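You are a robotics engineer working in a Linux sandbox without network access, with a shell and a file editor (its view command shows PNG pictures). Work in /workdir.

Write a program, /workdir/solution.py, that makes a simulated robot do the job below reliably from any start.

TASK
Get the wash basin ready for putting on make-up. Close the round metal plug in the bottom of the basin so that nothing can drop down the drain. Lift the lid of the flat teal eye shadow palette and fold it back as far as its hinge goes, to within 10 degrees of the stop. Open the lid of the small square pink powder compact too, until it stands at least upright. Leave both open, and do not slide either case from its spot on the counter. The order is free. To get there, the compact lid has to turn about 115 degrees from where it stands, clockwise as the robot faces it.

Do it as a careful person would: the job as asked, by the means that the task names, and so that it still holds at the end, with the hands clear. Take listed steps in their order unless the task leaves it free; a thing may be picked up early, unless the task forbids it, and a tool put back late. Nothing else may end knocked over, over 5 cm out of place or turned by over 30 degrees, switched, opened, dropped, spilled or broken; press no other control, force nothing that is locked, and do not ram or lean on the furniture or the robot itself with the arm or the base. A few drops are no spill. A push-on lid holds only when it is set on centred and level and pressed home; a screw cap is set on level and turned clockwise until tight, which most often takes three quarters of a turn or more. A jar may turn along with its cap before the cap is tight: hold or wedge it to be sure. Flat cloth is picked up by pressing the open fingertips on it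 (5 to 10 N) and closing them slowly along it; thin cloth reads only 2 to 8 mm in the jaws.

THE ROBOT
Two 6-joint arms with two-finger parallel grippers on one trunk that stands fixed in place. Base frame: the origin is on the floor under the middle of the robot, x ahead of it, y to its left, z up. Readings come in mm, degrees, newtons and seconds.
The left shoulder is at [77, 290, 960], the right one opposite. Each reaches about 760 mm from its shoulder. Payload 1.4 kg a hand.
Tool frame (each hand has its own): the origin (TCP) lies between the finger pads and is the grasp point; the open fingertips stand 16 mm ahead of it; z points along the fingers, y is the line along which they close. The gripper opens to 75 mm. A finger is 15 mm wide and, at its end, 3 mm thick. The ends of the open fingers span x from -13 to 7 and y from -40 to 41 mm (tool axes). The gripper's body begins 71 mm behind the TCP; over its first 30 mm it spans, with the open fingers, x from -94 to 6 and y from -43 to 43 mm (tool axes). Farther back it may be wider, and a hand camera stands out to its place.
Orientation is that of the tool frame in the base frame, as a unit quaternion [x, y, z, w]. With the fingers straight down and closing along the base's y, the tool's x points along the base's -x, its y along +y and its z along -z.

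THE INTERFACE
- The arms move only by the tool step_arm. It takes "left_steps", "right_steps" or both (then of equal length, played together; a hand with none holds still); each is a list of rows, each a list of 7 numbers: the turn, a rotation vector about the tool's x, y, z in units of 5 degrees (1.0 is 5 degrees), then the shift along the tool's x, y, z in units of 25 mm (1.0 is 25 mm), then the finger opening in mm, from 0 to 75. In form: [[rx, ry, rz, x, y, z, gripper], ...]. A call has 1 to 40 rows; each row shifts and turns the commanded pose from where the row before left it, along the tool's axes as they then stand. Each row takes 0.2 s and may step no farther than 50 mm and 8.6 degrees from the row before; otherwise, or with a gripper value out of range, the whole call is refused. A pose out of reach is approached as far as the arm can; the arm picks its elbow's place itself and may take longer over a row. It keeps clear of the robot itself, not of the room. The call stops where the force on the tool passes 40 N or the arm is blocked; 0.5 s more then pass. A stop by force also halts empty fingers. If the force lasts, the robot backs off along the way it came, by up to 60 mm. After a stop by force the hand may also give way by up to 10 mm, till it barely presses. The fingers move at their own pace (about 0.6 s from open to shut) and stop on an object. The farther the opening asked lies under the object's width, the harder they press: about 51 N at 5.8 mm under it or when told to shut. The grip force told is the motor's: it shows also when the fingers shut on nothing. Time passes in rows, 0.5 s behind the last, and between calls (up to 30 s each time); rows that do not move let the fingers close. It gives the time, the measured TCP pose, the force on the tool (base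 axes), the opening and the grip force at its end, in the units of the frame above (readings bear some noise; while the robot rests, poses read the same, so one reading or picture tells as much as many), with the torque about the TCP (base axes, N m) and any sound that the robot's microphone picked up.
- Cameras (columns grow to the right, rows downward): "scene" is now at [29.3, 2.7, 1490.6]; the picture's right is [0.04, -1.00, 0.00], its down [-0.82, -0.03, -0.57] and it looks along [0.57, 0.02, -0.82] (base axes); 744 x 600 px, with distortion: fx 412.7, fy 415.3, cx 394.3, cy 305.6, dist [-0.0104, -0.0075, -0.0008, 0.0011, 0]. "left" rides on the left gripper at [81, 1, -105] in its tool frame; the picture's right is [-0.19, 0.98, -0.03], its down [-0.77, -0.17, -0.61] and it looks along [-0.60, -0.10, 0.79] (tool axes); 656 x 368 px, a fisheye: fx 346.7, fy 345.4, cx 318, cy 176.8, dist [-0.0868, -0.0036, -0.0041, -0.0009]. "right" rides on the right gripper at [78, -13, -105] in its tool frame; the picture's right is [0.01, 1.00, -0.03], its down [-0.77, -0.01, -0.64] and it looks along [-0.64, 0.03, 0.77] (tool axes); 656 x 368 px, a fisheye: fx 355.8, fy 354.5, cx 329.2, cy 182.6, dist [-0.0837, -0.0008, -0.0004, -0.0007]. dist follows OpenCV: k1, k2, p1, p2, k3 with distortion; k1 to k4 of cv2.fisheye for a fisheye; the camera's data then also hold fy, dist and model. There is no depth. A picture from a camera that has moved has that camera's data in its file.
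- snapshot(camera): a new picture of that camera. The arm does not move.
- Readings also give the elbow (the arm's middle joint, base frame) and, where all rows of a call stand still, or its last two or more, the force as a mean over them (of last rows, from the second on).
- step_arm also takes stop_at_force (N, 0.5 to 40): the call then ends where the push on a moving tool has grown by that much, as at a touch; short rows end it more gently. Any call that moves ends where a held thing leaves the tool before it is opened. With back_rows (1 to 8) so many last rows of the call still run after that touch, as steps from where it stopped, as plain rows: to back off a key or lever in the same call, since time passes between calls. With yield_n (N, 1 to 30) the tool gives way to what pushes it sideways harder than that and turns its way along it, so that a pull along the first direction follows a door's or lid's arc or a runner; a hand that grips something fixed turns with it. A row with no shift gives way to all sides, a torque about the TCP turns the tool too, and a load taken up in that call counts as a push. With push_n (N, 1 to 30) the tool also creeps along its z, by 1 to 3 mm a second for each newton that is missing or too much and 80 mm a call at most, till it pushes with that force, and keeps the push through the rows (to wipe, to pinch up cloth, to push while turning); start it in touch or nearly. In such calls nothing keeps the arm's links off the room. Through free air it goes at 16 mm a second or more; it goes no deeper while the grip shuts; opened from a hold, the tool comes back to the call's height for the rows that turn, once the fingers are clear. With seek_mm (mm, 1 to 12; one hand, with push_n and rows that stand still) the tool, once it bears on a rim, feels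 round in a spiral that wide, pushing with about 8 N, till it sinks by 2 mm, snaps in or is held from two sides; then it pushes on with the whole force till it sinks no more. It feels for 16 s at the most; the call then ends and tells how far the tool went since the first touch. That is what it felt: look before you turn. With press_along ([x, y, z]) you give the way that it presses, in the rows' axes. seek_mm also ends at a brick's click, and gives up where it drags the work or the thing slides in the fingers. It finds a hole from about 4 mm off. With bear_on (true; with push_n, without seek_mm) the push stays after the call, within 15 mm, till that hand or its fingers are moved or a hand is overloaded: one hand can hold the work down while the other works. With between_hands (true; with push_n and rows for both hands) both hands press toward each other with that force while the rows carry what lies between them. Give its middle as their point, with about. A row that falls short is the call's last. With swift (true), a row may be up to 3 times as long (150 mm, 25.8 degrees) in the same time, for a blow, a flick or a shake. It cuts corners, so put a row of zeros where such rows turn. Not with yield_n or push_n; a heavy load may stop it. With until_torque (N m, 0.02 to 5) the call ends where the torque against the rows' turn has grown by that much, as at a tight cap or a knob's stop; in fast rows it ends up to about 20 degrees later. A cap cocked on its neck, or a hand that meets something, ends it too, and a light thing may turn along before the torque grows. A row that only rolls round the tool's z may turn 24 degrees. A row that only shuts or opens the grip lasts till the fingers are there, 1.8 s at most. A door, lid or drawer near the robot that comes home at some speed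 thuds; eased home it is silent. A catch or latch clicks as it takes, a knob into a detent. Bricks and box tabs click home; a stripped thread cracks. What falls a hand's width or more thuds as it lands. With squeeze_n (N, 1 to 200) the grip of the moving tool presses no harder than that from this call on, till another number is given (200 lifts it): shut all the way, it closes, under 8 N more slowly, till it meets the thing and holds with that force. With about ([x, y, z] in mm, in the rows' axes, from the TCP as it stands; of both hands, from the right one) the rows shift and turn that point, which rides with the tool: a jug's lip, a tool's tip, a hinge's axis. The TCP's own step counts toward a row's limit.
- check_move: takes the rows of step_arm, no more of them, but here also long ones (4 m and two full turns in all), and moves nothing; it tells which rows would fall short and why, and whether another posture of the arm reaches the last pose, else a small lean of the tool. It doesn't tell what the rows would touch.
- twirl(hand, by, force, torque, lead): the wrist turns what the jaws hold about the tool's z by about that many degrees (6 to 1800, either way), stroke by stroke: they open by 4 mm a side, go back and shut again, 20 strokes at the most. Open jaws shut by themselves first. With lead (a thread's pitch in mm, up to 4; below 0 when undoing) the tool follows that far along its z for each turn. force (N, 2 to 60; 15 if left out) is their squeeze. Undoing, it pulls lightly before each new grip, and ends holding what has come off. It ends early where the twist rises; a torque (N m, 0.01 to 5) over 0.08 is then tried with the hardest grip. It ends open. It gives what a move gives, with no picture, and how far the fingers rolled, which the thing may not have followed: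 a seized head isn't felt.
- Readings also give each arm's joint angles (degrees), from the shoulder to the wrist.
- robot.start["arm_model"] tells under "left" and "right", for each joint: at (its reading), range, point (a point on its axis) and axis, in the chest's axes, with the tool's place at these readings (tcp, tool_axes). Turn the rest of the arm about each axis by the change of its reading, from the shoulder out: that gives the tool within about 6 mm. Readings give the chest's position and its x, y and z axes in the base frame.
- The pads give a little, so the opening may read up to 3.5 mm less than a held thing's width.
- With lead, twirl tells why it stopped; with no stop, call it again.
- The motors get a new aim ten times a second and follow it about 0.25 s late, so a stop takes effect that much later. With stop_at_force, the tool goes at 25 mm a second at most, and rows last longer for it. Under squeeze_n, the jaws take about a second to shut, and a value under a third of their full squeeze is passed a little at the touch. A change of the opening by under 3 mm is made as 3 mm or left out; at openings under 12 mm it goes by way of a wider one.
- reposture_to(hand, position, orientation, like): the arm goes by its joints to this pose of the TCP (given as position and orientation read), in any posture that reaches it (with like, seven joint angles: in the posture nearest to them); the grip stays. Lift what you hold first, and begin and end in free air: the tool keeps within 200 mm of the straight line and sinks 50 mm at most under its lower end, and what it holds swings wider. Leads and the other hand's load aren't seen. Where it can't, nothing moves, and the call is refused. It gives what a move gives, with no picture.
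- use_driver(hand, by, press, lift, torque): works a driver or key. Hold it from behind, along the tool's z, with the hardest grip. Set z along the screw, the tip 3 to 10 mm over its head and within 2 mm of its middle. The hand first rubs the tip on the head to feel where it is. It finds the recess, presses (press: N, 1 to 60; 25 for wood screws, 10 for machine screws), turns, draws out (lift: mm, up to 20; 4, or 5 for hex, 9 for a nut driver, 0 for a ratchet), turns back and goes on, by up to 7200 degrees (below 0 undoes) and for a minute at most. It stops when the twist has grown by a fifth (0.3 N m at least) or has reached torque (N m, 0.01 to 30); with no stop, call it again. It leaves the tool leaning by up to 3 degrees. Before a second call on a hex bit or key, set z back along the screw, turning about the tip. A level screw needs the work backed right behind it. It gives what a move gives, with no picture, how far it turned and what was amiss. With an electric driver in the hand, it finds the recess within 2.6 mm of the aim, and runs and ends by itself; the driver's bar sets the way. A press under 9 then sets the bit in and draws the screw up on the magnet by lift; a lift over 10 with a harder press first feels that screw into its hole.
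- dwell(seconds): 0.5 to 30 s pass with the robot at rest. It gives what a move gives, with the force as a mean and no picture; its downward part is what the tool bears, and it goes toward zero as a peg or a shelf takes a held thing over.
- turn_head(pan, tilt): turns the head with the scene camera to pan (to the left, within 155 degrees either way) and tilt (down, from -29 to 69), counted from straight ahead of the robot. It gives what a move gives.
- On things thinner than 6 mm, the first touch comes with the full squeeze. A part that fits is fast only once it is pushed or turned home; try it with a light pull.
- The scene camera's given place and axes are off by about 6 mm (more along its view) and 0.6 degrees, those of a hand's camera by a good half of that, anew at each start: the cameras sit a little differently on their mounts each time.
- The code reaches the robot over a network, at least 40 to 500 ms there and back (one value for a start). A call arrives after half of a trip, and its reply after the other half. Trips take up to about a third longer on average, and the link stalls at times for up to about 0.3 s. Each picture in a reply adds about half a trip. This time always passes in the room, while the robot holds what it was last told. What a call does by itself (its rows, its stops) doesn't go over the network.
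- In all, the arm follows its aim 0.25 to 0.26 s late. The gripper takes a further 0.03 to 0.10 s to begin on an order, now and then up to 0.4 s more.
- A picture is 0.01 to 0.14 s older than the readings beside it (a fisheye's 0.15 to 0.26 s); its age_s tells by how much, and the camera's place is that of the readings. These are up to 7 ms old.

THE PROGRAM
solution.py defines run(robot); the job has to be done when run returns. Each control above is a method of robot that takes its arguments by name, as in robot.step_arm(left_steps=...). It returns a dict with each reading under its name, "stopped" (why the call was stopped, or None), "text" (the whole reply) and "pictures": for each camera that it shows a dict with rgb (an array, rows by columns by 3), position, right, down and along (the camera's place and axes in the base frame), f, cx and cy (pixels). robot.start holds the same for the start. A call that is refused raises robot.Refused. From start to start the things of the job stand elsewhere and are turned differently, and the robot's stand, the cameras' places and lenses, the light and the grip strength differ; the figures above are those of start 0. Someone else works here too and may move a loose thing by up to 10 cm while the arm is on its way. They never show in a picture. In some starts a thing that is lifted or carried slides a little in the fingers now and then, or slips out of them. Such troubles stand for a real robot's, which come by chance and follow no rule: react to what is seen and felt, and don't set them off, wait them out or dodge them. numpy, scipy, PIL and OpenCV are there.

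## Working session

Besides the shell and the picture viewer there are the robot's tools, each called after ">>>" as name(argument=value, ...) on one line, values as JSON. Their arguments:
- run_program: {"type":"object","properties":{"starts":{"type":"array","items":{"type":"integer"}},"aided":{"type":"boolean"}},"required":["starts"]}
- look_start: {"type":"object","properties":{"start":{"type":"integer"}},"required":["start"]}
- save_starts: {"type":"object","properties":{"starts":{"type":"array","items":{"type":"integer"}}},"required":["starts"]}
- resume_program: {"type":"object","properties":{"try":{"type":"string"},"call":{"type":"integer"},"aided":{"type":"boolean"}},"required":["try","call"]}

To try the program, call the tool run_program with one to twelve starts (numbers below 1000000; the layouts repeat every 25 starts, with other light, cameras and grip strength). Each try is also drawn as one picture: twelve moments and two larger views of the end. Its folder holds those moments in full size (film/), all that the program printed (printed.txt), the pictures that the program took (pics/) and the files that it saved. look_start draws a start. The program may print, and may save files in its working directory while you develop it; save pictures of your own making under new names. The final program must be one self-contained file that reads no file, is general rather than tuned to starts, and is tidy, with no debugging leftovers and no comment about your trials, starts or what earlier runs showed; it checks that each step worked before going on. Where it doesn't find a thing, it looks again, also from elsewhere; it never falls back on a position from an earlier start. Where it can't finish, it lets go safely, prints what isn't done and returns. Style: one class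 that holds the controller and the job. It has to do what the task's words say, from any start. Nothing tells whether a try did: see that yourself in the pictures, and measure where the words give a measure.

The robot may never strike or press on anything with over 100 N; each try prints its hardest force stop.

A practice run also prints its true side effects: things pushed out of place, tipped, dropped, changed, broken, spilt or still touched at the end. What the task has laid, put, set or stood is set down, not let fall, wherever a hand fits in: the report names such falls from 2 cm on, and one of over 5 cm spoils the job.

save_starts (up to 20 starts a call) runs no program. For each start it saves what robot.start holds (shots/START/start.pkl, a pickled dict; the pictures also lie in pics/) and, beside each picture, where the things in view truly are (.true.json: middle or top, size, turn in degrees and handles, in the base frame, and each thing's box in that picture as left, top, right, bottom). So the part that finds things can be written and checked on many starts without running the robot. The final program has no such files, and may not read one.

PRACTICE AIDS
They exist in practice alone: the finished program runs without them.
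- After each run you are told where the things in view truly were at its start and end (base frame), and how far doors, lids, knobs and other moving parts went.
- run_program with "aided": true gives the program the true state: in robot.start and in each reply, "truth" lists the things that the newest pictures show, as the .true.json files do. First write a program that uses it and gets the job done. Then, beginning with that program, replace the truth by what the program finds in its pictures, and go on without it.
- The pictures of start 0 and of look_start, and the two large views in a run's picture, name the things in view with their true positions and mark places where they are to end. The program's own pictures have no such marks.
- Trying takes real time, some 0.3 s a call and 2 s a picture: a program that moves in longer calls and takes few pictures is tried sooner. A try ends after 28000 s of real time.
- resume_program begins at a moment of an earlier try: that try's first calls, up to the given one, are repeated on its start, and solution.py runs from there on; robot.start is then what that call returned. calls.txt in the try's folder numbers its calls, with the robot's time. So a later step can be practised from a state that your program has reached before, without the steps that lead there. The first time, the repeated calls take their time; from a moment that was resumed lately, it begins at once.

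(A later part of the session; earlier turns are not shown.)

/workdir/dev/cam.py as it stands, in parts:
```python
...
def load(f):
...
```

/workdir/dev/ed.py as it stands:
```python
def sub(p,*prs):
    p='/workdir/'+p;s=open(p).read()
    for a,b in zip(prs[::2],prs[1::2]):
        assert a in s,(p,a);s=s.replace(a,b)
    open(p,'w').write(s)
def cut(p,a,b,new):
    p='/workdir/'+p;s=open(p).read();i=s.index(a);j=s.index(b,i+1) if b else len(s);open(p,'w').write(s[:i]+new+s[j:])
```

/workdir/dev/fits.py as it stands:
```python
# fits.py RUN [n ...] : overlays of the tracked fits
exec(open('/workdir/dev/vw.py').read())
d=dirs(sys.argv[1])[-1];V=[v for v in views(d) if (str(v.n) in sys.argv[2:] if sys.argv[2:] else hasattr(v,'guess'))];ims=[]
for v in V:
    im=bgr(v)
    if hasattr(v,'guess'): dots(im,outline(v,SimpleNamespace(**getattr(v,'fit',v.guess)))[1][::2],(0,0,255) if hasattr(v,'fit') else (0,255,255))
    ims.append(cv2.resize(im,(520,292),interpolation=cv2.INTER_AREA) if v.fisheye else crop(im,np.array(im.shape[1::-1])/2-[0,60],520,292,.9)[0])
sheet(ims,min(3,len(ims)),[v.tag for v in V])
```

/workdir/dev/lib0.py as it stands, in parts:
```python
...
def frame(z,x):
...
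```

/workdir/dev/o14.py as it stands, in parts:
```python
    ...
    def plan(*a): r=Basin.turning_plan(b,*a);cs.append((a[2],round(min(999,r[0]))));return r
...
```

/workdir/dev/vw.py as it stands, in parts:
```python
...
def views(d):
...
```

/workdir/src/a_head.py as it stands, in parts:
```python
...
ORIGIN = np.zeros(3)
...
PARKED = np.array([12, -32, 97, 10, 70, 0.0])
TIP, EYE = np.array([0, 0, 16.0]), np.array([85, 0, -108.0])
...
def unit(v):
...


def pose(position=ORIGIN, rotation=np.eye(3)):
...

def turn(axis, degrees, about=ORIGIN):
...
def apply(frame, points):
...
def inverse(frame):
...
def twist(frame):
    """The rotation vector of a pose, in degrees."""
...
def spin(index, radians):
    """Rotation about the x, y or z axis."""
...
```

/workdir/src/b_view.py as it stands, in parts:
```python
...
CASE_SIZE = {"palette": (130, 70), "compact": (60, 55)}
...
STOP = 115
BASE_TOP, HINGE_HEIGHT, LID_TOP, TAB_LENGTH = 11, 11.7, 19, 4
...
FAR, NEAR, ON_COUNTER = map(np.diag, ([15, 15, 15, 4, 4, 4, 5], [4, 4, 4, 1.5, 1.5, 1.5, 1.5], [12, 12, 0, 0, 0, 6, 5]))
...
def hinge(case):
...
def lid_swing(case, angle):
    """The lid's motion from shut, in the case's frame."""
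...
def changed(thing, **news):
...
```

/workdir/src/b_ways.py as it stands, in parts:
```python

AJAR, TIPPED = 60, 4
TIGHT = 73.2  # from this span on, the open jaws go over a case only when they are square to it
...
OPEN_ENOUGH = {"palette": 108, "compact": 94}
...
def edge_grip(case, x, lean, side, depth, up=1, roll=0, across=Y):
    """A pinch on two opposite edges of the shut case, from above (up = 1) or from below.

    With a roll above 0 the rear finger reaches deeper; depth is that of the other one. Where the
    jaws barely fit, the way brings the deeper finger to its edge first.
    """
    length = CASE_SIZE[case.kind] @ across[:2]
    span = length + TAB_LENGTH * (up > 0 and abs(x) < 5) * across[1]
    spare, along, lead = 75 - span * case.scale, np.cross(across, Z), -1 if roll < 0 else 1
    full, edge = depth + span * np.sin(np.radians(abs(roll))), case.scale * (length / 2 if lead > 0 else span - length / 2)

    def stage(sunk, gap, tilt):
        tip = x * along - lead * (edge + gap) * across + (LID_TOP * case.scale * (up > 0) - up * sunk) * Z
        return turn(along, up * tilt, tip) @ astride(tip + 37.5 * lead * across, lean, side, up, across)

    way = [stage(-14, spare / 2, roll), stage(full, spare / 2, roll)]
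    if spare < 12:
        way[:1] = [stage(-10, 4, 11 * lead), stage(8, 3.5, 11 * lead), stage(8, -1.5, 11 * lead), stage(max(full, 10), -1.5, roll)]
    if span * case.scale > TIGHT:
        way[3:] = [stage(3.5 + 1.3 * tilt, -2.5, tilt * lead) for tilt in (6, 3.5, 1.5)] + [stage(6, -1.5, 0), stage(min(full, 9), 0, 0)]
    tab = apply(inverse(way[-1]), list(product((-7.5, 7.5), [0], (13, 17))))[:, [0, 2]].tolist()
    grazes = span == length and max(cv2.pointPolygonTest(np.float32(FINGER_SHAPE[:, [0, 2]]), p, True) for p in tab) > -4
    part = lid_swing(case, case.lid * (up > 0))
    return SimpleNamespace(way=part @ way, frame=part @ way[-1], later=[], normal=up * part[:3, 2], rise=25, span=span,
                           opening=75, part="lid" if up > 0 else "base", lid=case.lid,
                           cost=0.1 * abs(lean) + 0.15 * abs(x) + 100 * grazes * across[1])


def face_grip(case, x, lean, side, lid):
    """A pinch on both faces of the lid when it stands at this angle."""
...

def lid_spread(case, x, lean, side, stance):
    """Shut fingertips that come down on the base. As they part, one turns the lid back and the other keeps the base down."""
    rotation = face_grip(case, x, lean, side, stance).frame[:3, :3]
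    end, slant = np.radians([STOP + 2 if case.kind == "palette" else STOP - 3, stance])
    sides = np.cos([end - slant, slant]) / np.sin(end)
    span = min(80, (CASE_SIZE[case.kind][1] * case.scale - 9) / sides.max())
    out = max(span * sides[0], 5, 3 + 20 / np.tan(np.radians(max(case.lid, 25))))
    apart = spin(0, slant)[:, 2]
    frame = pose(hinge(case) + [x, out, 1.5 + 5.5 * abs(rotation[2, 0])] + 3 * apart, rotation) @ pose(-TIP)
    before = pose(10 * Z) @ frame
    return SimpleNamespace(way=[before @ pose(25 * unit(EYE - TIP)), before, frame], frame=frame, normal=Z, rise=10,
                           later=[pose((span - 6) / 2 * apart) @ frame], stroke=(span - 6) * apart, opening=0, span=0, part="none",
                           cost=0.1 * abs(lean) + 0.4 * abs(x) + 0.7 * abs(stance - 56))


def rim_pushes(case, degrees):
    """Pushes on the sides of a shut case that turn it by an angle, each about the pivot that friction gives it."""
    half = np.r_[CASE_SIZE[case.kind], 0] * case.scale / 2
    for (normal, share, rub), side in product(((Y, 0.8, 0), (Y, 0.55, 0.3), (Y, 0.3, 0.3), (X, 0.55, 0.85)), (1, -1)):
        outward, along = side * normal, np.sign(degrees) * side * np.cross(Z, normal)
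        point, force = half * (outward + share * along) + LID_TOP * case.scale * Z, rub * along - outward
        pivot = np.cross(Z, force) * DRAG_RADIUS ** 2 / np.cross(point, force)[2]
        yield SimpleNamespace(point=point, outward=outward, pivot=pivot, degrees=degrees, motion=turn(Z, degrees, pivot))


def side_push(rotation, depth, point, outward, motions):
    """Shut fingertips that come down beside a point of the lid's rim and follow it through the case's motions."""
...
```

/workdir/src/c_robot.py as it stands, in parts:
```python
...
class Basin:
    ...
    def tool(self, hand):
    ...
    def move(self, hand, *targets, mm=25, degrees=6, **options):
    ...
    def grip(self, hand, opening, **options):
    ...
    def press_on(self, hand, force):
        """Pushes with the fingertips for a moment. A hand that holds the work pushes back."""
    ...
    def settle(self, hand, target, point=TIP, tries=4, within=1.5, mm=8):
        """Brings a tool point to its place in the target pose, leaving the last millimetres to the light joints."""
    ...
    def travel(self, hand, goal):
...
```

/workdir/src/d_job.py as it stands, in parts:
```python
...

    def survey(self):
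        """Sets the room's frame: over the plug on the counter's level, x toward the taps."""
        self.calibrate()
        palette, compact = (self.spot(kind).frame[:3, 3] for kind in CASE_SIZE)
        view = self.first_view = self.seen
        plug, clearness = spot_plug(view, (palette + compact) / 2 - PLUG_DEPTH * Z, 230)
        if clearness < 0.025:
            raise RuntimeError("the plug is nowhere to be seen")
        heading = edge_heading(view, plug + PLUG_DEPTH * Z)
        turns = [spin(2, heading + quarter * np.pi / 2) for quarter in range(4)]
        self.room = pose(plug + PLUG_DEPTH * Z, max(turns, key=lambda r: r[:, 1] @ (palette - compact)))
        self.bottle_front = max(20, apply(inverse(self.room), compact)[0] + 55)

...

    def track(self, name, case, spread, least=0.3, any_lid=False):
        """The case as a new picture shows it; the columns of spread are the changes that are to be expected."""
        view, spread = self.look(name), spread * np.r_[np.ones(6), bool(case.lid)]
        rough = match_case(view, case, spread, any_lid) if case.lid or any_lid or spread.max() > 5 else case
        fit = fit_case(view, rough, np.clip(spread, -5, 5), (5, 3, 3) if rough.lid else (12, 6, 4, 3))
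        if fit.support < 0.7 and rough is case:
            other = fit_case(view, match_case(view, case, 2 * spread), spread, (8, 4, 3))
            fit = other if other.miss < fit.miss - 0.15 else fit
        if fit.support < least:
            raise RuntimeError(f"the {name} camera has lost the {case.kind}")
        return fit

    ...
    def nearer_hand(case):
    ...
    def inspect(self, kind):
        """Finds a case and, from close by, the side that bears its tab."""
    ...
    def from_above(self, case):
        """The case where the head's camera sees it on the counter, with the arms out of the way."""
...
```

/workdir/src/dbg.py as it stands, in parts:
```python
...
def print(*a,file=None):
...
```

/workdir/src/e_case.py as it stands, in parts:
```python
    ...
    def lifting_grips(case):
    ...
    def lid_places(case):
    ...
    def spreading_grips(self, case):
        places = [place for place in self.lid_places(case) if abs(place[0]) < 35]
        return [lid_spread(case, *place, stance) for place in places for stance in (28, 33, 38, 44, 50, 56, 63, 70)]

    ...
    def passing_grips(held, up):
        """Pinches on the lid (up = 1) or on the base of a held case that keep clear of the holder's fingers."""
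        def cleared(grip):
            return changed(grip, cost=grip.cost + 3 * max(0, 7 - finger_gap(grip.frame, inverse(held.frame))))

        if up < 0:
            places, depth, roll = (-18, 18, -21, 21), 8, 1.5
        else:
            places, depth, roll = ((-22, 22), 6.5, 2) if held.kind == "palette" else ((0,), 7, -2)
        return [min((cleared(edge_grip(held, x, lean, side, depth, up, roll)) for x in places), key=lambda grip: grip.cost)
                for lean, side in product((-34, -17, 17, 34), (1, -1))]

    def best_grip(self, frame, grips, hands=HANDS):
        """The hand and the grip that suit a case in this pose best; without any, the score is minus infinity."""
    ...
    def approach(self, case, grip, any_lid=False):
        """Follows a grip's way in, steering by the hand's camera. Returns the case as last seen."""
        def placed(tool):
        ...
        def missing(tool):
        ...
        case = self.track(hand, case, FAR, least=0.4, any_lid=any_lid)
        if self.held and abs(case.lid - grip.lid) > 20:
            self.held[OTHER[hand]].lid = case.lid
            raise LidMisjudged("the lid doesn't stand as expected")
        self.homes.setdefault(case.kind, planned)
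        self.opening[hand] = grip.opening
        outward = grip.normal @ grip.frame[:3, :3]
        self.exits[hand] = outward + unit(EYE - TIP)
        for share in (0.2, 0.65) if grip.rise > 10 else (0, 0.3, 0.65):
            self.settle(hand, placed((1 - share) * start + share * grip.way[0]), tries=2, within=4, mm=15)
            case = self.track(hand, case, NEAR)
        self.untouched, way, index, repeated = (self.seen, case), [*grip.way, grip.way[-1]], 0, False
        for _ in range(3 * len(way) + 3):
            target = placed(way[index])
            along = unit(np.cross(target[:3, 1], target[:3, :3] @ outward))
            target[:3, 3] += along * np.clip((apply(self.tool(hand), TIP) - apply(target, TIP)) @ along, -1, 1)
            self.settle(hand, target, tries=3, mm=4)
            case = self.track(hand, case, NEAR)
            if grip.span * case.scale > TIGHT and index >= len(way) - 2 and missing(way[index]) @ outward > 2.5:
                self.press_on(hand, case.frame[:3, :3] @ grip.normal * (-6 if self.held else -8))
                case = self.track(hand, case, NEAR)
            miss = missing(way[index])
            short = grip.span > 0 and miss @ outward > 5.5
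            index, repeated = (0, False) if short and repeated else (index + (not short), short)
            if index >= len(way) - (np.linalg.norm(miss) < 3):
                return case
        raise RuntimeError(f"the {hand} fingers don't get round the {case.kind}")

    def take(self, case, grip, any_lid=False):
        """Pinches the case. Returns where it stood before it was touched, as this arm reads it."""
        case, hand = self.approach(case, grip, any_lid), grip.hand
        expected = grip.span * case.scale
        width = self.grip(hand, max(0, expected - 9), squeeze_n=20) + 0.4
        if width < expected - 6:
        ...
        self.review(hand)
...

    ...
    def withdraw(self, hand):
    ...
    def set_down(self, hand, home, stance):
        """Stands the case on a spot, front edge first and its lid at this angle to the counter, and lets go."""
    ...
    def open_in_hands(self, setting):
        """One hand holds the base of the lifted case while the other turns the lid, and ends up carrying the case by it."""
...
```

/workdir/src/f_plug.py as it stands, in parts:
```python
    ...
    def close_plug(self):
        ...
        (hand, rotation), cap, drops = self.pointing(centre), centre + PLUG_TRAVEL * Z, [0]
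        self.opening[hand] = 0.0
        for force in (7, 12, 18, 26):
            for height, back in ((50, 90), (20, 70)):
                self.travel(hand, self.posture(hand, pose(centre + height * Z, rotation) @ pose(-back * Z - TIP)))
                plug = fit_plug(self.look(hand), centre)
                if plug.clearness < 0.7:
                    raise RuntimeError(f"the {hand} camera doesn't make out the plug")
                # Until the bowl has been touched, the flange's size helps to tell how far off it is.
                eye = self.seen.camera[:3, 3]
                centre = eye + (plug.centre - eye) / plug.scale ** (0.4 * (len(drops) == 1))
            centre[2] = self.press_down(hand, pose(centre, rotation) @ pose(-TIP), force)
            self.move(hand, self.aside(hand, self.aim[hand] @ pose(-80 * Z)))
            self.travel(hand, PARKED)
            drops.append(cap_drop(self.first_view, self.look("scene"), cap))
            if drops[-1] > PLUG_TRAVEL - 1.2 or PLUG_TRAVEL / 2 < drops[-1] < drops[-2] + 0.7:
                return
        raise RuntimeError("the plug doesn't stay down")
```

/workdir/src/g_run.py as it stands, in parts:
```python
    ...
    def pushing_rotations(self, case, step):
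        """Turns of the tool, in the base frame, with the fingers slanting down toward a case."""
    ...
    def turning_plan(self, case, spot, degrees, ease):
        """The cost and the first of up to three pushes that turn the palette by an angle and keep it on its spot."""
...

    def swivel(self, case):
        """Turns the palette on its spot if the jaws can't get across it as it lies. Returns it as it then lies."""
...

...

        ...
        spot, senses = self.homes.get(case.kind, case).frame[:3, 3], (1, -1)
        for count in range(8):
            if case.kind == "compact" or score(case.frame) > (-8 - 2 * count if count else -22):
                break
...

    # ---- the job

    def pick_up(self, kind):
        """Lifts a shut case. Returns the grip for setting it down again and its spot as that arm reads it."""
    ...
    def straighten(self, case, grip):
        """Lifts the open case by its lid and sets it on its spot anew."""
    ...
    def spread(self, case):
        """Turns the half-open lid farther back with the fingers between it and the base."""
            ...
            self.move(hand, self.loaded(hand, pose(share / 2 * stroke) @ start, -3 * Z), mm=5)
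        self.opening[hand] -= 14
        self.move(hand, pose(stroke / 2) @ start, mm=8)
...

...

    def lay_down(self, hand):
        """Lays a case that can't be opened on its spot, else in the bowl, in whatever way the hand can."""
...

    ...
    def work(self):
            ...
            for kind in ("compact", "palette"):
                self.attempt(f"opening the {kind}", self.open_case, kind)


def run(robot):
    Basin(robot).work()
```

```bash
cd /workdir; python - <<'P'
import sys; sys.path.insert(0,'dev')
from ed import *
cut('src/e_case.py','''        for share in (0.2, 0.65) if''','''    def take''','''        for share in (0.2, 0.65) if grip.rise > 10 else (0, 0.3, 0.65):
            self.settle(hand, placed((1 - share) * start + share * grip.way[0]), tries=2, within=4, mm=15)
            case = self.track(hand, case, NEAR)
        self.untouched, way, index, again = (self.seen, case), [*grip.way, grip.way[-1]], 0, False
        for _ in range(3 * len(way) + 6):
            target = placed(way[index])
            along = unit(np.cross(target[:3, 1], target[:3, :3] @ outward))
            target[:3, 3] += along * np.clip((apply(self.tool(hand), TIP) - apply(target, TIP)) @ along, -1, 1)
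            self.settle(hand, target, tries=3, mm=4)
            case = self.track(hand, case, NEAR)
            if grip.span * case.scale > TIGHT and index >= len(way) - 2 and missing(way[index]) @ outward > 2.5:
                self.press_on(hand, case.frame[:3, :3] @ grip.normal * (-6 if self.held else -8))
                case = self.track(hand, case, NEAR)
            miss = missing(way[index])
            caught = grip.span > 0 and miss @ outward > 5.5
            if caught and again:
                index, again = 0, False
            else:
                again = caught or (not again and index == 0 and np.linalg.norm(miss * [1, 2, 1]) > 6)
                index += not again
            if index >= len(way) - (np.linalg.norm(miss) < 3):
                return case
        raise RuntimeError(f"the {hand} fingers don't get round the {case.kind}")

''')
sub('src/e_case.py','(-18, 18, -21, 21), 8, 1.5','(-18, 18, -21, 21), 8 * held.scale, 0.7')
sub('src/b_ways.py','[stage(-10, 4, 11 * lead), stage(8, 3.5, 11 * lead),','[stage(-10, 6, 11 * lead), stage(8, 6, 11 * lead),')
sub('src/d_job.py','least=0.3, any_lid','least=0.18, any_lid')
sub('src/g_run.py','for count in range(8):','for count in range(11):','(-8 - 2 * count if count else -22)','(-8 - 1.5 * count if count else -22)')
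P
src/mk j8; sed -n '/^def fit_case/,/^def spot_case/p' src/b_view.py
```

```text
undefined: set() unused: {'time'}
def fit_case(view, case, spread, reaches):
    """The case moved until its outline matches the view; support is the share that then does."""
    pixels = outline(view, case)[1]
    mask, level = case_mask(view, case.kind, pixels.mean(0), np.ptp(pixels, axis=0).max() / 2 + 12)
    shade = tint(view, case.kind)
    level = min(level, np.median(shade) + 0.24) if case.lid else level

    def moved(x):
        return varied(case, spread @ x)

    x, misses = np.zeros(7), np.array([np.inf])
    for reach in reaches if mask is not None else ():
        points, pixels, normals = outline(view, moved(x))
        offsets, valid = find_edges(view, shade, level, pixels, normals, reach)
        points, normals, found = points[valid], normals[valid], (pixels + normals * offsets[:, None])[valid]

        def gaps(x):
            return ((case_pixels(view, moved(x), points) - found) * normals).sum(1)

        def cost(x):
            scaled = gaps(x) / max(0.7, reach / 8)
            return np.r_[np.sign(scaled) * np.sqrt(np.log1p(scaled ** 2)), x]

        x = least_squares(cost, x, max_nfev=25, xtol=1e-4, ftol=1e-4).x
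        shown = ((pixels > 4) & (pixels < np.array(shade.shape[::-1]) - 5)).all(1).sum()
        misses = np.r_[np.abs(gaps(x)), np.full(max(0, max(shown, len(pixels) // 2) - len(points)), np.inf)]
    return changed(moved(x), support=np.mean(misses < 1.5), miss=np.minimum(misses, 2).mean())


def changed(thing, **news):
    return SimpleNamespace(**{**vars(thing), **news})


def pixels_of(view, points):
    return project(view, apply(inverse(view.camera), points))


def plan_view(view, image, centre, half, step):
    """An image redrawn as seen from above on the level of a point, and the place of each pixel."""
    span = np.arange(-half, half + step / 2, step)
    places = np.stack(np.meshgrid(span, span, [0.0]), -1)[:, :, 0] + centre
    return sample(image, pixels_of(view, places)), places


def spot_case(view, kind, level):
```

>>> run_program(starts=[3,5,48], aided=true)

```text
start 3: the program ran to its end; ended at 1658 s after 999 calls; force stops 0; side effects: none; picture: runs/079_start3/film.png
truly, at the start (base frame, mm): basin stopper middle [691.0, -33.0, 695.0], slid to 14.0 (shut 0.0, open 14.0); compact lid middle [635.0, 243.0, 810.0], turned to -0.0 degrees (shut 0.0, open 115.0); compact lid middle [493.0, -217.0, 809.0], turned to -0.0 degrees (shut 0.0, open 115.0); powder compact middle [494.0, -217.0, 799.0], turned -104.0 degrees; bathroom light switch middle [436.0, 309.0, 1198.0], turned to 50.0 degrees (shut 0.0, open 50.0); fan switch middle [488.0, 307.0, 1188.0], turned to -0.0 degrees (shut 0.0, open 50.0); tip-out tray middle [491.0, 15.0, 660.0], turned to -0.0 degrees (shut 0.0, open 40.0); eye shadow palette middle [636.0, 243.0, 800.0], turned -82.0 degrees
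truly, at the end (base frame, mm): basin stopper middle [691.0, -33.0, 695.0], slid to 14.0 (shut 0.0, open 14.0); compact lid middle [691.0, 243.0, 837.0], turned to 115.0 degrees (shut 0.0, open 115.0); compact lid middle [493.0, -217.0, 809.0], turned to -0.0 degrees (shut 0.0, open 115.0); bathroom light switch middle [436.0, 309.0, 1198.0], turned to 50.0 degrees (shut 0.0, open 50.0); fan switch middle [488.0, 307.0, 1188.0], turned to -0.0 degrees (shut 0.0, open 50.0)
truly, parts that move: basin stopper slides from 0 (shut) to 14 (open) mm: 14 at the start, 14 to 14 on the way, 14 at the end; compact lid turns from 0 (shut) to 115 (open) degrees: -0 at the start, -0 to -0 on the way, -0 at the end; compact lid turns from 0 (shut) to 115 (open) degrees: -0 at the start, -0 to -0 on the way, -0 at the end; bathroom light switch turns from 0 (shut) to 50 (open) degrees: 50 at the start, 50 to 50 on the way, 50 at the end; fan switch turns from 0 (shut) to 50 (open) degrees: -0 at the start, -0 to -0 on the way, -0 at the end; tip-out tray turns from 0 (shut) to 40 (open) degrees: -0 at the start, -0 to -0 on the way, -0 at the end; compact lid turns from 0 (shut) to 115 (open) degrees: -0 at the start, -0 to -0 on the way, -0 at the end; hot basin tap turns from 0 (shut) to 120 (open) degrees: 0 at the start, 0 to 0 on the way, 0 at the end

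start 5: the program ran to its end; ended at 757 s after 383 calls; force stops 0; side effects: none; picture: runs/079_start5/film.png
truly, at the start (base frame, mm): basin stopper middle [613.0, -42.0, 701.0], slid to 14.0 (shut 0.0, open 14.0); compact lid middle [751.0, 192.0, 816.0], turned to -0.0 degrees (shut 0.0, open 115.0); compact lid middle [317.0, -76.0, 814.0], turned to -0.0 degrees (shut 0.0, open 115.0); powder compact middle [318.0, -75.0, 805.0], turned -54.0 degrees; tip-out tray middle [492.0, 125.0, 666.0], turned to -0.0 degrees (shut 0.0, open 40.0); soap pump middle [585.0, -295.0, 973.0], slid to -0.0 (shut 0.0, open 12.0); soap bottle middle [579.0, -300.0, 876.0], turned -169.0 degrees; bath soap box middle [588.0, -319.0, 1056.0], turned -133.0 degrees; small rubber duck middle [626.0, -263.0, 1059.0], turned -163.0 degrees
truly, at the end (base frame, mm): basin stopper middle [613.0, -42.0, 701.0], slid to 14.0 (shut 0.0, open 14.0); compact lid middle [811.0, 177.0, 844.0], turned to 110.4 degrees (shut 0.0, open 115.0); compact lid middle [317.0, -76.0, 814.0], turned to -0.0 degrees (shut 0.0, open 115.0); bathroom light switch middle [640.0, 385.0, 1204.0], turned to 50.0 degrees (shut 0.0, open 50.0); fan switch middle [678.0, 349.0, 1194.0], turned to -0.0 degrees (shut 0.0, open 50.0); toothbrush middle [673.0, -258.0, 1131.0], turned -43.0 degrees; bath soap box middle [588.0, -319.0, 1056.0], turned -133.0 degrees; small rubber duck middle [626.0, -263.0, 1059.0], turned -163.0 degrees; right mirror door middle [549.0, -297.0, 1729.0], slid to 0.0 (shut 0.0, open 225.0)
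truly, parts that move: basin stopper slides from 0 (shut) to 14 (open) mm: 14 at the start, 14 to 14 on the way, 14 at the end; compact lid turns from 0 (shut) to 115 (open) degrees: -0 at the start, -0 to -0 on the way, -0 at the end; compact lid turns from 0 (shut) to 115 (open) degrees: -0 at the start, -0 to -0 on the way, -0 at the end; tip-out tray turns from 0 (shut) to 40 (open) degrees: -0 at the start, -0 to -0 on the way, -0 at the end; soap pump slides from 0 (shut) to 12 (open) mm: -0 at the start, -0 to -0 on the way, -0 at the end; bathroom light switch turns from 0 (shut) to 50 (open) degrees: 50 at the start, 50 to 50 on the way, 50 at the end; fan switch turns from 0 (shut) to 50 (open) degrees: -0 at the start, -0 to -0 on the way, -0 at the end; right mirror door slides from 0 (shut) to 225 (open) mm: 0 at the start, 0 to 0 on the way, 0 at the end

start 48: the program ran to its end; ended at 673 s after 412 calls; force stops 0; side effects: palette was pushed out of place; picture: runs/079_start48/film.png
truly, at the start (base frame, mm): basin stopper middle [700.0, 42.0, 709.0], slid to 14.0 (shut 0.0, open 14.0); compact lid middle [638.0, 289.0, 824.0], turned to -0.0 degrees (shut 0.0, open 115.0); compact lid middle [705.0, -204.0, 821.0], turned to -0.0 degrees (shut 0.0, open 115.0); bathroom light switch middle [456.0, 392.0, 1211.0], turned to 50.0 degrees (shut 0.0, open 50.0); fan switch middle [508.0, 388.0, 1201.0], turned to -0.0 degrees (shut 0.0, open 50.0); tip-out tray middle [501.0, 97.0, 673.0], turned to -0.0 degrees (shut 0.0, open 40.0); eye shadow palette middle [638.0, 289.0, 814.0], turned -72.0 degrees
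truly, at the end (base frame, mm): basin stopper middle [700.0, 42.0, 709.0], slid to 14.0 (shut 0.0, open 14.0); compact lid middle [642.0, 315.0, 824.0], turned to -0.0 degrees (shut 0.0, open 115.0); compact lid middle [705.0, -204.0, 821.0], turned to -0.0 degrees (shut 0.0, open 115.0); bathroom light switch middle [456.0, 392.0, 1211.0], turned to 50.0 degrees (shut 0.0, open 50.0); fan switch middle [508.0, 388.0, 1201.0], turned to -0.0 degrees (shut 0.0, open 50.0)
truly, parts that move: basin stopper slides from 0 (shut) to 14 (open) mm: 14 at the start, 14 to 14 on the way, 14 at the end; compact lid turns from 0 (shut) to 115 (open) degrees: -0 at the start, -0 to -0 on the way, -0 at the end; compact lid turns from 0 (shut) to 115 (open) degrees: -0 at the start, -0 to -0 on the way, -0 at the end; bathroom light switch turns from 0 (shut) to 50 (open) degrees: 50 at the start, 50 to 50 on the way, 50 at the end; fan switch turns from 0 (shut) to 50 (open) degrees: -0 at the start, -0 to -0 on the way, -0 at the end; tip-out tray turns from 0 (shut) to 40 (open) degrees: -0 at the start, -0 to -0 on the way, -0 at the end; hot basin tap turns from 0 (shut) to 120 (open) degrees: 0 at the start, 0 to 0 on the way, 0 at the end; drain lift rod slides from 0 (shut) to 20 (open) mm: -0 at the start, -0 to -0 on the way, -0 at the end
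```

```bash
cd /workdir; dev/tr 079 | grep -v "^ROOM\|^PRESS\|^DROP\|PLAN\|^AT" | cut -c1-130; dev/tr 079_start48 all | sed -n '/^TAKE/,/Trying/p' | head -32 | cut -c1-80; python - <<'P'
import pickle,glob
for d in sorted(glob.glob('/workdir/runs/079*')):
    V=pickle.load(open(d+'/views.pkl','rb'));print(d,V[-1]['truth'].get('eye shadow palette',{}).get('size'))
P
```

```text
== runs/079_start3 999 1658.0 s step_arm
SETTING (0, 25, 1) 45 -22
DOWN palette 45
SEEN palette lid 36 [10. -1.] -1.0 true 39 off [ 9. -0.  0.] yaw -1
SPREAD
  WAY [ 0.  -7.3 16.8] [ 34.2 -67.6 -65.3] [  0.  -49.   50.7] score 4
SEEN palette lid 5 [11. -3.] -1.0 true 3 off [13. -1.  0.] yaw -2
SPREAD
  WAY [ 0.   8.2 16.7] [ 34.2 -60.4 -72. ] [  0.  -56.7  47.6] score 8
SEEN palette lid 0 [-11.   4.] -7.0 true 3 off [-10.   5.   1.] yaw -7
SPREAD
  WAY [ 0.   8.  16.9] [ 42.3 -50.7 -75.1] [  0.  -61.3  41.4] score 14
SEEN palette lid 0 [-33.   8.] -10.0 true 3 off [-32.   8.   1.] yaw -11
SPREAD
  WAY [ 0.  14.7 17.1] [ 50.  -39.3 -77.2] [  0.  -65.9  33.6] score 13
364 TEXT heard: click
SEEN palette lid 0 [-42.   9.] -11.0 true -0 off [-41.   8.   2.] yaw -11
SPREAD
  WAY [ 0.  14.7 17.1] [ 50.  -39.3 -77.2] [  0.  -65.9  33.6] score 12
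SEEN palette lid 0 [-57.   8.] -9.0 true -0 off [-56.   9.  -1.] yaw -11
SPREAD
  WAY [ 0.  14.7 17.1] [ 50.  -39.3 -77.2] [  0.  -65.9  33.6] score 13
Trying again: palette, as it doesn't stay wide open on its spot.
SETTING (0, 25, 1) 45 -22
DOWN palette 45
SEEN palette lid 36 [ 8. -1.] -1.0 true 39 off [ 7. -0.  0.] yaw -1
SPREAD
  WAY [ 0.  -7.  16.8] [ 34.2 -67.6 -65.3] [  0.  -49.   50.7] score 4
SEEN palette lid 2 [ 1. -2.] -9.0 true 3 off [ 3. -2.  0.] yaw -10
SPREAD
  WAY [ 0.   8.  17.3] [ 50.  -48.4 -71.8] [  0.  -61.3  41.4] score 12
SEEN palette lid 0 [-34. -23.] -9.0 true 3 off [-33. -23.   1.] yaw -10
SPREAD
  WAY [ 0.   8.  16.6] [ 34.2 -52.5 -77.9] [  0.  -61.3  41.4] score 23
SEEN palette lid 0 [-57. -19.] -10.0 true 3 off [-56. -19.   1.] yaw -11
SPREAD
  WAY [ 0.   8.  16.9] [ 42.3 -50.7 -75.1] [  0.  -61.3  41.4] score 19
SEEN palette lid 0 [-83.  -7.] -17.0 true 3 off [-81.  -8.  -1.] yaw -17
SPREAD
  WAY [ 0.   8.  17.3] [ 50.  -48.4 -71.8] [  0.  -61.3  41.4] score 18
SEEN palette lid 0 [-104.  -19.] -17.0 true 3 off [-103.  -20.   -1.] yaw -17
SPREAD
  WAY [ 0.   8.  16.9] [ 42.3 -50.7 -75.1] [  0.  -61.3  41.4] score 20
Trying again: palette, as it doesn't stay wide open on its spot.
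SETTING (0, 25, 1) 45 -22
DOWN palette 45
SEEN palette lid 43 [10. -8.] -0.0 true 47 off [ 8. -8.  1.] yaw 0
SPREAD
  WAY [-26.9  -2.6  16. ] [ 17.4 -63.3 -75.4] [  0.  -56.7  47.6] score 2
SEEN palette lid 109 [  5. -11.] 3.0 true 115 off [  2. -10.   1.] yaw 2
== runs/079_start48 412 672.9 s step_arm
Trying again: palette, as the left camera has lost the palette.
Trying again: palette, as the left hand has missed the palette.
Not done: palette, as the left fingers don't get round the palette.
== runs/079_start5 383 756.5 s step_arm
SETTING (0, 15, -1) 45 -54
DOWN palette 45
SEEN palette lid 47 [ 5. -1.] 0.0 true 46 off [ 4. -2. -1.] yaw -1
SPREAD
  WAY [  0.  -16.1  16.6] [ 17.4 -82.6 -53.6] [  0.  -33.3  51.2] score -50
SEEN palette lid 101 [  5. -16.] 11.0 true 102 off [  3. -16.  -1.] yaw 11
SPREAD
  WAY [  0.  -32.5  16.2] [  0.  -88.3 -46.9] [  0.  -27.1  50.9] score -102
SEEN palette lid 108 [ 10. -29.] 23.0 true 110 off [  9. -29.  -1.] yaw 22
SEEN palette lid 108 [ 10. -29.] 23.0 true 110 off [  9. -29.  -1.] yaw 22
SEEN palette lid 108 [ 10. -29.] 23.0 true 110 off [  9. -29.  -1.] yaw 22
SEEN palette lid 108 [ 10. -29.] 23.0 true 110 off [  9. -29.  -1.] yaw 22
Trying again: palette, as it doesn't stay wide open on its spot.
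SEEN palette lid 108 [ 10. -29.] 23.0 true 110 off [  9. -29.  -1.] yaw 22
SEEN palette lid 108 [ 10. -29.] 23.0 true 110 off [  9. -29.  -1.] yaw 22
SEEN palette lid 109 [ 10. -29.] 23.0 true 110 off [  9. -29.  -1.] yaw 22
SEEN palette lid 108 [ 10. -29.] 23.0 true 110 off [  9. -29.  -1.] yaw 22
SEEN palette lid 108 [ 10. -29.] 23.0 true 110 off [  9. -29.  -1.] yaw 22
SEEN palette lid 108 [ 10. -29.] 23.0 true 110 off [  9. -29.  -1.] yaw 22
Trying again: palette, as it doesn't stay wide open on its spot.
SEEN palette lid 108 [ 10. -29.] 23.0 true 110 off [  9. -29.  -1.] yaw 22
SEEN palette lid 108 [ 10. -29.] 23.0 true 110 off [  9. -29.  -1.] yaw 22
SEEN palette lid 108 [ 10. -29.] 23.0 true 110 off [  9. -29.  -1.] yaw 22
SEEN palette lid 108 [ 10. -29.] 23.0 true 110 off [  9. -29.  -1.] yaw 22
SEEN palette lid 108 [ 10. -29.] 23.0 true 110 off [  9. -29.  -1.] yaw 22
SEEN palette lid 108 [ 10. -29.] 23.0 true 110 off [  9. -29.  -1.] yaw 22
Not done: palette, as it doesn't stay wide open on its spot.
TAKE palette left [-22.    0.3  15.3] [ 69.5   0.  -71.9] score 11.0
67 l sup 0.99 k1.080 L0 [-87.2  11.2  71.5] y [  0  56 -11] 74.9 -0.0
69 l sup 0.99 k1.080 L0 [-79.1  10.7  64.7] y [ -1  56 -11] 74.9 -0.0
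71 l sup 0.97 k1.080 L0 [-44.5  10.2  53.9] y [  0  56 -11] 74.9 -0.0
75 l sup 0.96 k1.080 L0 [-22.1   6.4  42.8] y [  0  56 -11] 74.9 -0.0
77 l sup 0.63 k1.080 L0 [-22.1   7.6  22.9] y [  1  56 -11] 74.9 -0.0
81 l sup 0.55 k1.080 L0 [-19.3   1.5  23.7] y [  1  56 -13] 74.9 -0.0
85 l sup 0.52 k1.080 L0 [-20.2   1.2  20.6] y [ 2 57 -8] 74.9 -0.0
89 l sup 0.76 k1.080 L0 [-21.1   1.2  18.9] y [ 1 57 -9] 74.9 -0.0
93 l sup 0.78 k1.080 L0 [-21.3   1.6  17.2] y [  1  56 -12] 75.0 -0.0
97 l sup 0.66 k1.080 L0 [-30.5  -9.6  29.3] y [ 1 55 15] 74.9 -0.0
101 l sup 0.45 k1.080 L0 [-17.8   0.1  16.3] y [ 2 57  5] 74.9 -0.0
105 l sup 0.44 k1.080 L0 [-16.5   0.6  19.5] y [ 0 57  1] 74.9 -0.0
Trying again: palette, as the left camera has lost the palette.
TAKE palette left [-60.2   0.3  15.3] [ 69.5   0.  -71.9] score -3.0
145 l sup 0.98 k1.080 L0 [-97.2   9.7  69.9] y [ -1  56 -11] 74.5 -0.0
147 l sup 0.99 k1.080 L0 [-95.8   9.8  67.7] y [  0  56 -10] 74.5 -0.0
149 l sup 0.99 k1.080 L0 [-74.2   9.3  51.8] y [  0  56 -11] 74.5 -0.0
151 l sup 0.97 k1.080 L0 [-61.4   8.3  40.6] y [  0  56 -11] 74.5 -0.0
153 l sup 0.87 k1.080 L0 [-61.2   8.1  23.6] y [  0  56 -11] 74.5 -0.0
157 l sup 0.78 k1.080 L0 [-61.6   2.4  23.7] y [  2  56 -13] 74.5 -0.0
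161 l sup 0.88 k1.080 L0 [-59.3   2.1  18.4] y [  2  56 -10] 74.5 -0.0
165 l sup 0.88 k1.080 L0 [-58.7   2.3  16.2] y [  0  56 -12] 74.5 -0.0
169 l sup 0.54 k1.080 L0 [-66.8  -5.7  30.6] y [ 3 57  7] 74.5 -0.0
173 l sup 0.52 k1.080 L0 [-52.3  -2.   19.6] y [ 2 57  6] 74.6 -0.0
177 l sup 0.53 k1.080 L0 [-51.6  -0.9  20.2] y [ 1 57  5] 74.6 -0.0
181 l sup 0.38 k1.080 L0 [-62.7   3.5  14.4] y [ -1  55 -15] 74.5 -0.0
185 l sup 0.84 k1.080 L0 [-59.8   5.3  13. ] y [  1  55 -18] 74.5 -0.0
Trying again: palette, as the left hand has missed the palette.
TAKE palette left [-36.    0.3  15.1] [-64.3   0.  -76.6] score 9.0
285 l sup 0.96 k1.080 L0 [91.1 13.3 81. ] y [ -2  56 -11] 74.7 -0.0
287 l sup 0.87 k1.080 L0 [71.7 13.8 64.8] y [  0  56 -12] 74.7 -0.0
/workdir/runs/079_start3 [131.0, 71.0, 11.0]
/workdir/runs/079_start48 [140.0, 75.0, 12.0]
/workdir/runs/079_start5 [133.0, 72.0, 11.0]
```

>>> save_starts(starts=[29,73,98,43])

```text
shots/29: start.pkl, pics/000_scene.true.json, pics/000_right.true.json, pics/000_left.true.json
shots/73: start.pkl, pics/000_scene.true.json, pics/000_right.true.json, pics/000_left.true.json
shots/98: start.pkl, pics/000_scene.true.json, pics/000_right.true.json, pics/000_left.true.json
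shots/43: start.pkl, pics/000_scene.true.json, pics/000_right.true.json, pics/000_left.true.json
```

```bash
cd /workdir; dev/tr 079_start3 all | sed -n '/^SPREAD/,/^SEEN/p' | head -14 | cut -c1-90; dev/tr 079_start5 all | sed -n '/^SPREAD/,/^SEEN/p' | head -16 | cut -c1-90
```

```text
SPREAD
  WAY [ 0.  -7.3 16.8] [ 34.2 -67.6 -65.3] [  0.  -49.   50.7] score 4
218 l sup 0.59 k1.011 L35 [25.  71.2 84.7] y [  0 -34  46] 74.9 39.1
221 l sup 0.66 k1.011 L34 [22.2 53.9 93.1] y [ -1  42 -39] 0.0 39.1
223 l sup 0.52 k1.011 L34 [18.  42.2 76. ] y [  0  41 -40] 0.0 39.1
225 l sup 0.53 k1.011 L34 [10.7 25.3 60.1] y [  0 -40  41] 0.0 39.1
227 l sup 0.54 k1.011 L33 [ 8.5 32.2 42.3] y [  1 -39  42] 0.0 21.8
231 l sup 0.52 k1.011 L31 [ 5.3 13.6 41.7] y [  0 -40  41] 0.0 21.8
235 l sup 0.48 k1.011 L30 [ 1.2 -5.3 29.5] y [  0 -40  41] 0.0 13.2
239 l sup 0.52 k1.011 L30 [ -3.  -10.8  26.2] y [  0 -39  42] 0.0 3.0
243 l sup 0.50 k1.011 L31 [ -0.2 -10.8  26.4] y [  1 -38  42] 0.0 3.0
253 l sup 0.43 k1.011 L25 [16.5 11.2 81.1] y [ -1  45 -36] 56.3 3.1
254 l sup 0.31 k1.011 L74 [14.7  4.2 53.8] y [ -1  43 -38] 56.3 3.1
255 l sup 0.31 k1.011 L116 [14.6  5.4 53.8] y [ -1  42 -39] 56.3 3.1
SPREAD
  WAY [  0.  -16.1  16.6] [ 17.4 -82.6 -53.6] [  0.  -33.3  51.2] score -50
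298 l sup 0.66 k1.030 L48 [-77.3  68.8  84.3] y [  0 -33  47] 74.9 46.5
301 l sup 0.59 k1.030 L47 [-72.6  68.   81.3] y [  0 -32  48] 0.0 46.5
303 l sup 0.57 k1.030 L47 [-55.   47.2  64.8] y [  0 -31  48] 0.0 46.5
305 l sup 0.53 k1.030 L47 [-36.5  22.3  51.3] y [  0 -31  48] 0.0 46.5
309 l sup 0.51 k1.030 L47 [-18.1  -3.3  38.2] y [  0 -31  48] 0.0 46.5
313 l sup 0.44 k1.030 L48 [  0.  -16.9  28.2] y [  0 -32  48] 0.0 47.8
315 l sup 0.39 k1.030 L50 [ -2.2 -16.1  16.5] y [  0 -33  47] 0.0 47.8
325 l sup 0.46 k1.030 L38 [-22.7  29.5  90.9] y [ -7 -32  47] 46.9 102.2
326 l sup 0.55 k1.030 L90 [-7.5 17.3 71.8] y [ -7 -30  48] 46.9 102.2
327 l sup 0.61 k1.030 L103 [-9.  17.4 73.6] y [ -7 -31  47] 46.9 102.2
329 s sup 0.76 k1.030 L101 [15.9  3.9  0. ] y [11 56  0] False 102.2
SEEN palette lid 101 [  5. -16.] 11.0 true 102 off [  3. -16.  -1.] yaw 11
SPREAD
  WAY [  0.  -32.5  16.2] [  0.  -88.3 -46.9] [  0.  -27.1  50.9] score -102
```

```bash
cd /workdir; python - <<'P'
import json,glob,numpy as np,collections
R=collections.defaultdict(list)
for d in sorted(glob.glob('shots/*'),key=lambda d:int(d.split('/')[1])):
    s=int(d.split('/')[1]);k=None
    for f in glob.glob(d+'/pics/*.true.json'):
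        T=json.load(open(f));T=T if type(T)==list else next(v for v in T.values() if type(v)==list)
        for t in T:
            if t['name']=='eye shadow palette': k=t['size'][0]/130
            if k is None and t['name']=='compact lid' and max(t.get('size',[0]))>100: k=max(t['size'])/130
    R[s%25].append((s,k and round(k,3)))
for l in sorted(R):
    if len(R[l])>1: print(l,R[l])
P
python dev/fits.py 079_start3 218 221 223 225 227 235
```

```text
4 [(4, 1.069), (29, 1.069)]
18 [(18, None), (43, None)]
23 [(23, None), (73, 1.077), (98, 1.077)]
```

View /workdir/dev/t.png

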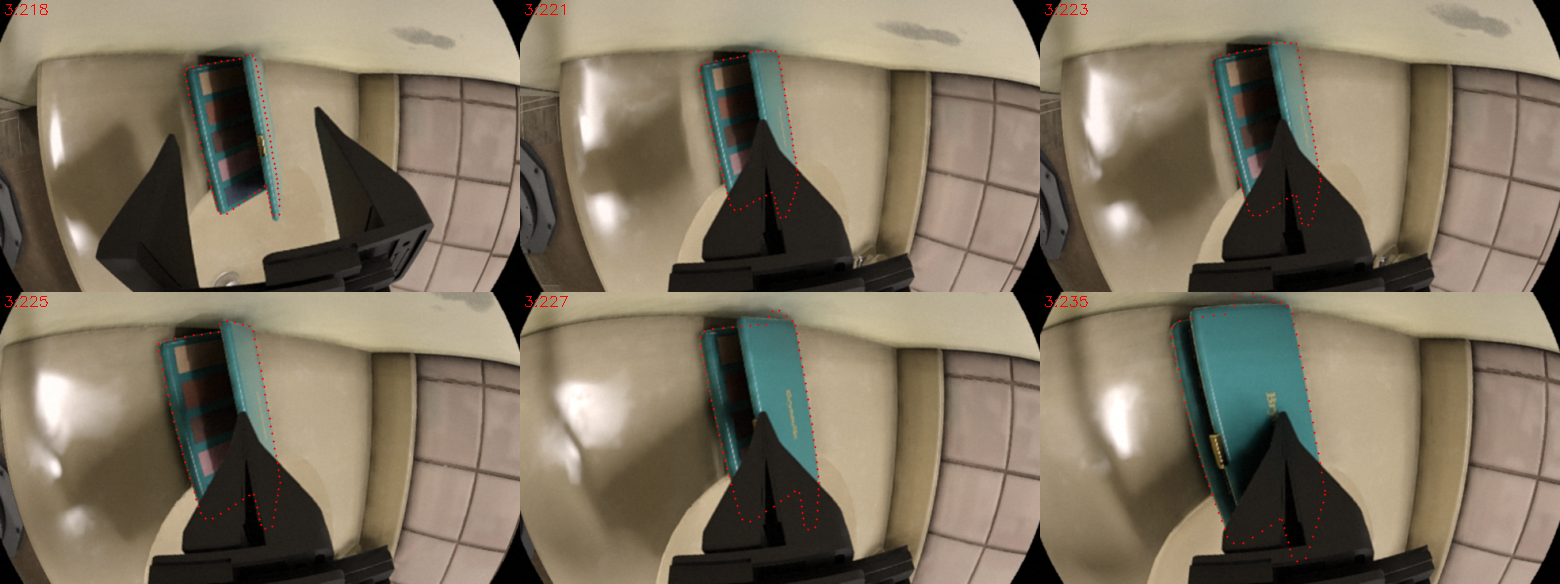

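```bash
cd /workdir; python - <<'P'
import sys; sys.path.insert(0,'dev')
from ed import *
cut('src/b_ways.py','def lid_spread','def rim_pushes','''def lid_spread(case, x, lean, side, stance):
    """Shut fingertips that go in midway between lid and base. As they part, one turns the lid back and the other keeps the base down."""
    def at(out, up):
        return pose(hinge(case) + [x, out, up + 5.5 * abs(rotation[2, 0])], rotation) @ pose(-TIP)

    rotation, depth = face_grip(case, x, lean, side, stance).frame[:3, :3], CASE_SIZE[case.kind][1] * case.scale
    end, slant, lid = np.radians([STOP + 2 if case.kind == "palette" else STOP - 3, stance, case.lid])
    sides = np.cos([end - slant, slant]) / np.sin(end)
    span = min(80, (depth - 9) / sides.max())
    out = min(max(span * sides[0], 5, 3 + 18 / np.tan(lid)), depth - 9) - 3 * np.sin(slant)
    frame, stroke = at(out, 1.5 + 3 * np.cos(slant)), (span - 6) * spin(0, slant)[:, 2]
    way = [at(*(depth + 18) * spin(0, lid / 2)[1:, 1]), at(out + 8, min(14, (out + 8) * np.tan(lid / 2))), frame]
    return SimpleNamespace(way=way, frame=frame, normal=Z, rise=15, later=[pose(stroke / 2) @ frame], stroke=stroke, opening=0,
                           span=0, part="none", cost=0.1 * abs(lean) + 0.4 * abs(x) + 0.7 * abs(stance - 56))


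''')
sub('src/b_ways.py','AJAR, TIPPED = 60, 4','NEARLY_SHUT, AJAR, TIPPED = 18, 60, 4')
sub('src/e_case.py','for stance in (28, 33,','for stance in (23, 28, 33,')
cut('src/g_run.py','''        self.opening[hand] -= 14''','''    def lay_down''','''        self.opening[hand] = 0.0
        self.move(hand, *[pose(stroke / 2) @ start] * 3, mm=8)
        self.exits[hand] = unit(EYE - TIP) + 0.7 * lid_swing(case, STOP / 2)[:3, 1] @ grip.frame[:3, :3]
        self.withdraw(hand)
        self.grip(hand, 50)
        fits = [self.track(hand, changed(case, lid=lid), 1.5 * NEAR, least=0) for lid in np.linspace(15, STOP - 2, 5)]
        self.lids[case.kind] = min(fits, key=lambda fit: fit.miss).lid

    def open_case(self, kind):
        for attempt in range(6):
            if self.lids.get(kind, 0) < NEARLY_SHUT:
                setting, spot = self.pick_up(kind)
                self.open_in_hands(setting)
                self.set_down(setting.hand, spot, setting.lid)
            case = self.from_above(changed(self.homes[kind], lid=self.lids[kind]))
            error, self.lids[kind] = inverse(case.frame) @ self.homes[kind].frame, case.lid
            astray = max(np.linalg.norm(error[:2, 3]), abs(twist(error)[2]))
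            if case.lid < NEARLY_SHUT:
                continue
            grip = self.best_grip(case.frame, [face_grip(case, *place, case.lid) for place in self.lid_places(case)])
            if astray > 14 + attempt and grip.score > -60:
                self.straighten(case, grip)
            elif case.lid < OPEN_ENOUGH[kind]:
                self.spread(case)
            elif astray < 20:
                return
            else:
                raise RuntimeError("it is open but stands off its spot")
        raise RuntimeError("it doesn't stay wide open on its spot")

''')
cut('src/g_run.py','''    def swivel(self''','''    # ---- the job''','''    def shove(self, case, angles):
        """Makes the first push toward the easiest of these turns. Returns the palette as it then lies and the turn's sense."""
        @cache
        def ease(x, y):
            pokes = [side_push(rotation, 6, LID_TOP * Z, ORIGIN, []) for rotation in self.pushing_rotations(case, 30)]
            return self.best_grip(pose([x, y, spot[2]]), pokes, [hand]).score

        hand, spot = self.nearer_hand(case), self.homes.get(case.kind, case).frame[:3, 3]
        push = min((self.turning_plan(case, spot, angle, ease) for angle in angles), key=lambda plan: plan[0], default=(0, None))[1]
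        if push is None:
            return case, 0
        motions = [turn(Z, angle, push.pivot) for angle in np.linspace(0, push.degrees, 5)[1:]]
        ways = product(case.frame[:3, :3].T @ self.pushing_rotations(case, 15), (6, 11))
        grip = self.best_grip(case.frame, [side_push(*way, push.point, push.outward, motions) for way in ways], [hand])
        frame = self.approach(case, grip).frame
        for tool in grip.later:
            self.settle(hand, frame @ tool, tries=2, within=3, mm=4)
        self.move(hand, pose(30 * Z) @ self.aim[hand], mm=8)
        self.withdraw(hand)
        self.travel(hand, PARKED)
        return self.spot_again(case), np.sign(push.degrees)

    def swivel(self, case):
        """Turns the palette on its spot if the jaws can't get across it as it lies. Returns it as it then lies."""
        def score(frame):
            return self.best_grip(frame, grips, [self.nearer_hand(case)]).score

        grips, spot, senses = self.lifting_grips(case), self.homes.get(case.kind, case).frame[:3, 3], (1, -1)
        for count in range(11):
            if case.kind == "compact" or not any(senses) or score(case.frame) > (-8 - 1.5 * count if count else -22):
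                break
            home = pose(spot, case.frame[:3, :3])
            goals = [max((score(home @ turn(Z, sense * angle)) - angle, sense * (angle + 4)) for angle in range(10, 91, 5))
                     for sense in senses]
            case, *senses = self.shove(case, [angle for worth, angle in goals if worth > -100])
        return case

    def swivel_back(self, kind):
        """Turns a palette that has stayed shut back to the way it lay."""
        case = self.inspect(kind)
        for _ in range(10):
            angle = twist(inverse(case.frame) @ self.homes[kind].frame)[2]
            if abs(angle) < 10:
                return
            case, sense = self.shove(case, [angle])
            if not sense:
                break
        raise RuntimeError("the fingers don't get it round")

''')
sub('src/g_run.py','''                self.attempt(f"opening the {kind}", self.open_case, kind)
''','''                self.attempt(f"opening the {kind}", self.open_case, kind)
            if "palette" in self.homes and self.lids.get("palette", 0) < NEARLY_SHUT:
                self.attempt("putting the shut palette straight", self.swivel_back, "palette")
''')
sub('src/d_job.py','''    def survey(self):''','''    def spot_again(self, case):
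        """Finds the shut palette after it has turned by less than a right angle."""
        found = self.spot(case.kind)
        return changed(found, frame=found.frame @ turn(Z, 180 * (found.frame[:3, 1] @ case.frame[:3, 1] < 0)))

    def survey(self):''')
P
cat > dev/j10.py <<'P'
def job(b):
    k=b.args[0].kind
    b.attempt(k,b.open_case,k)
P
grep MARK runs/079_start5/track.txt runs/079_start3/track.txt | grep spread | head -3;  src/mk j10 079_start5 spread296
```

```text
runs/079_start5/track.txt:MARK spread296 296 610.3
runs/079_start5/track.txt:MARK spread329 329 670.1
runs/079_start3/track.txt:MARK spread216 216 395.8
/workdir/runs/079_start5 call ['295']
undefined: set() unused: {'time', 'FROM'}
```

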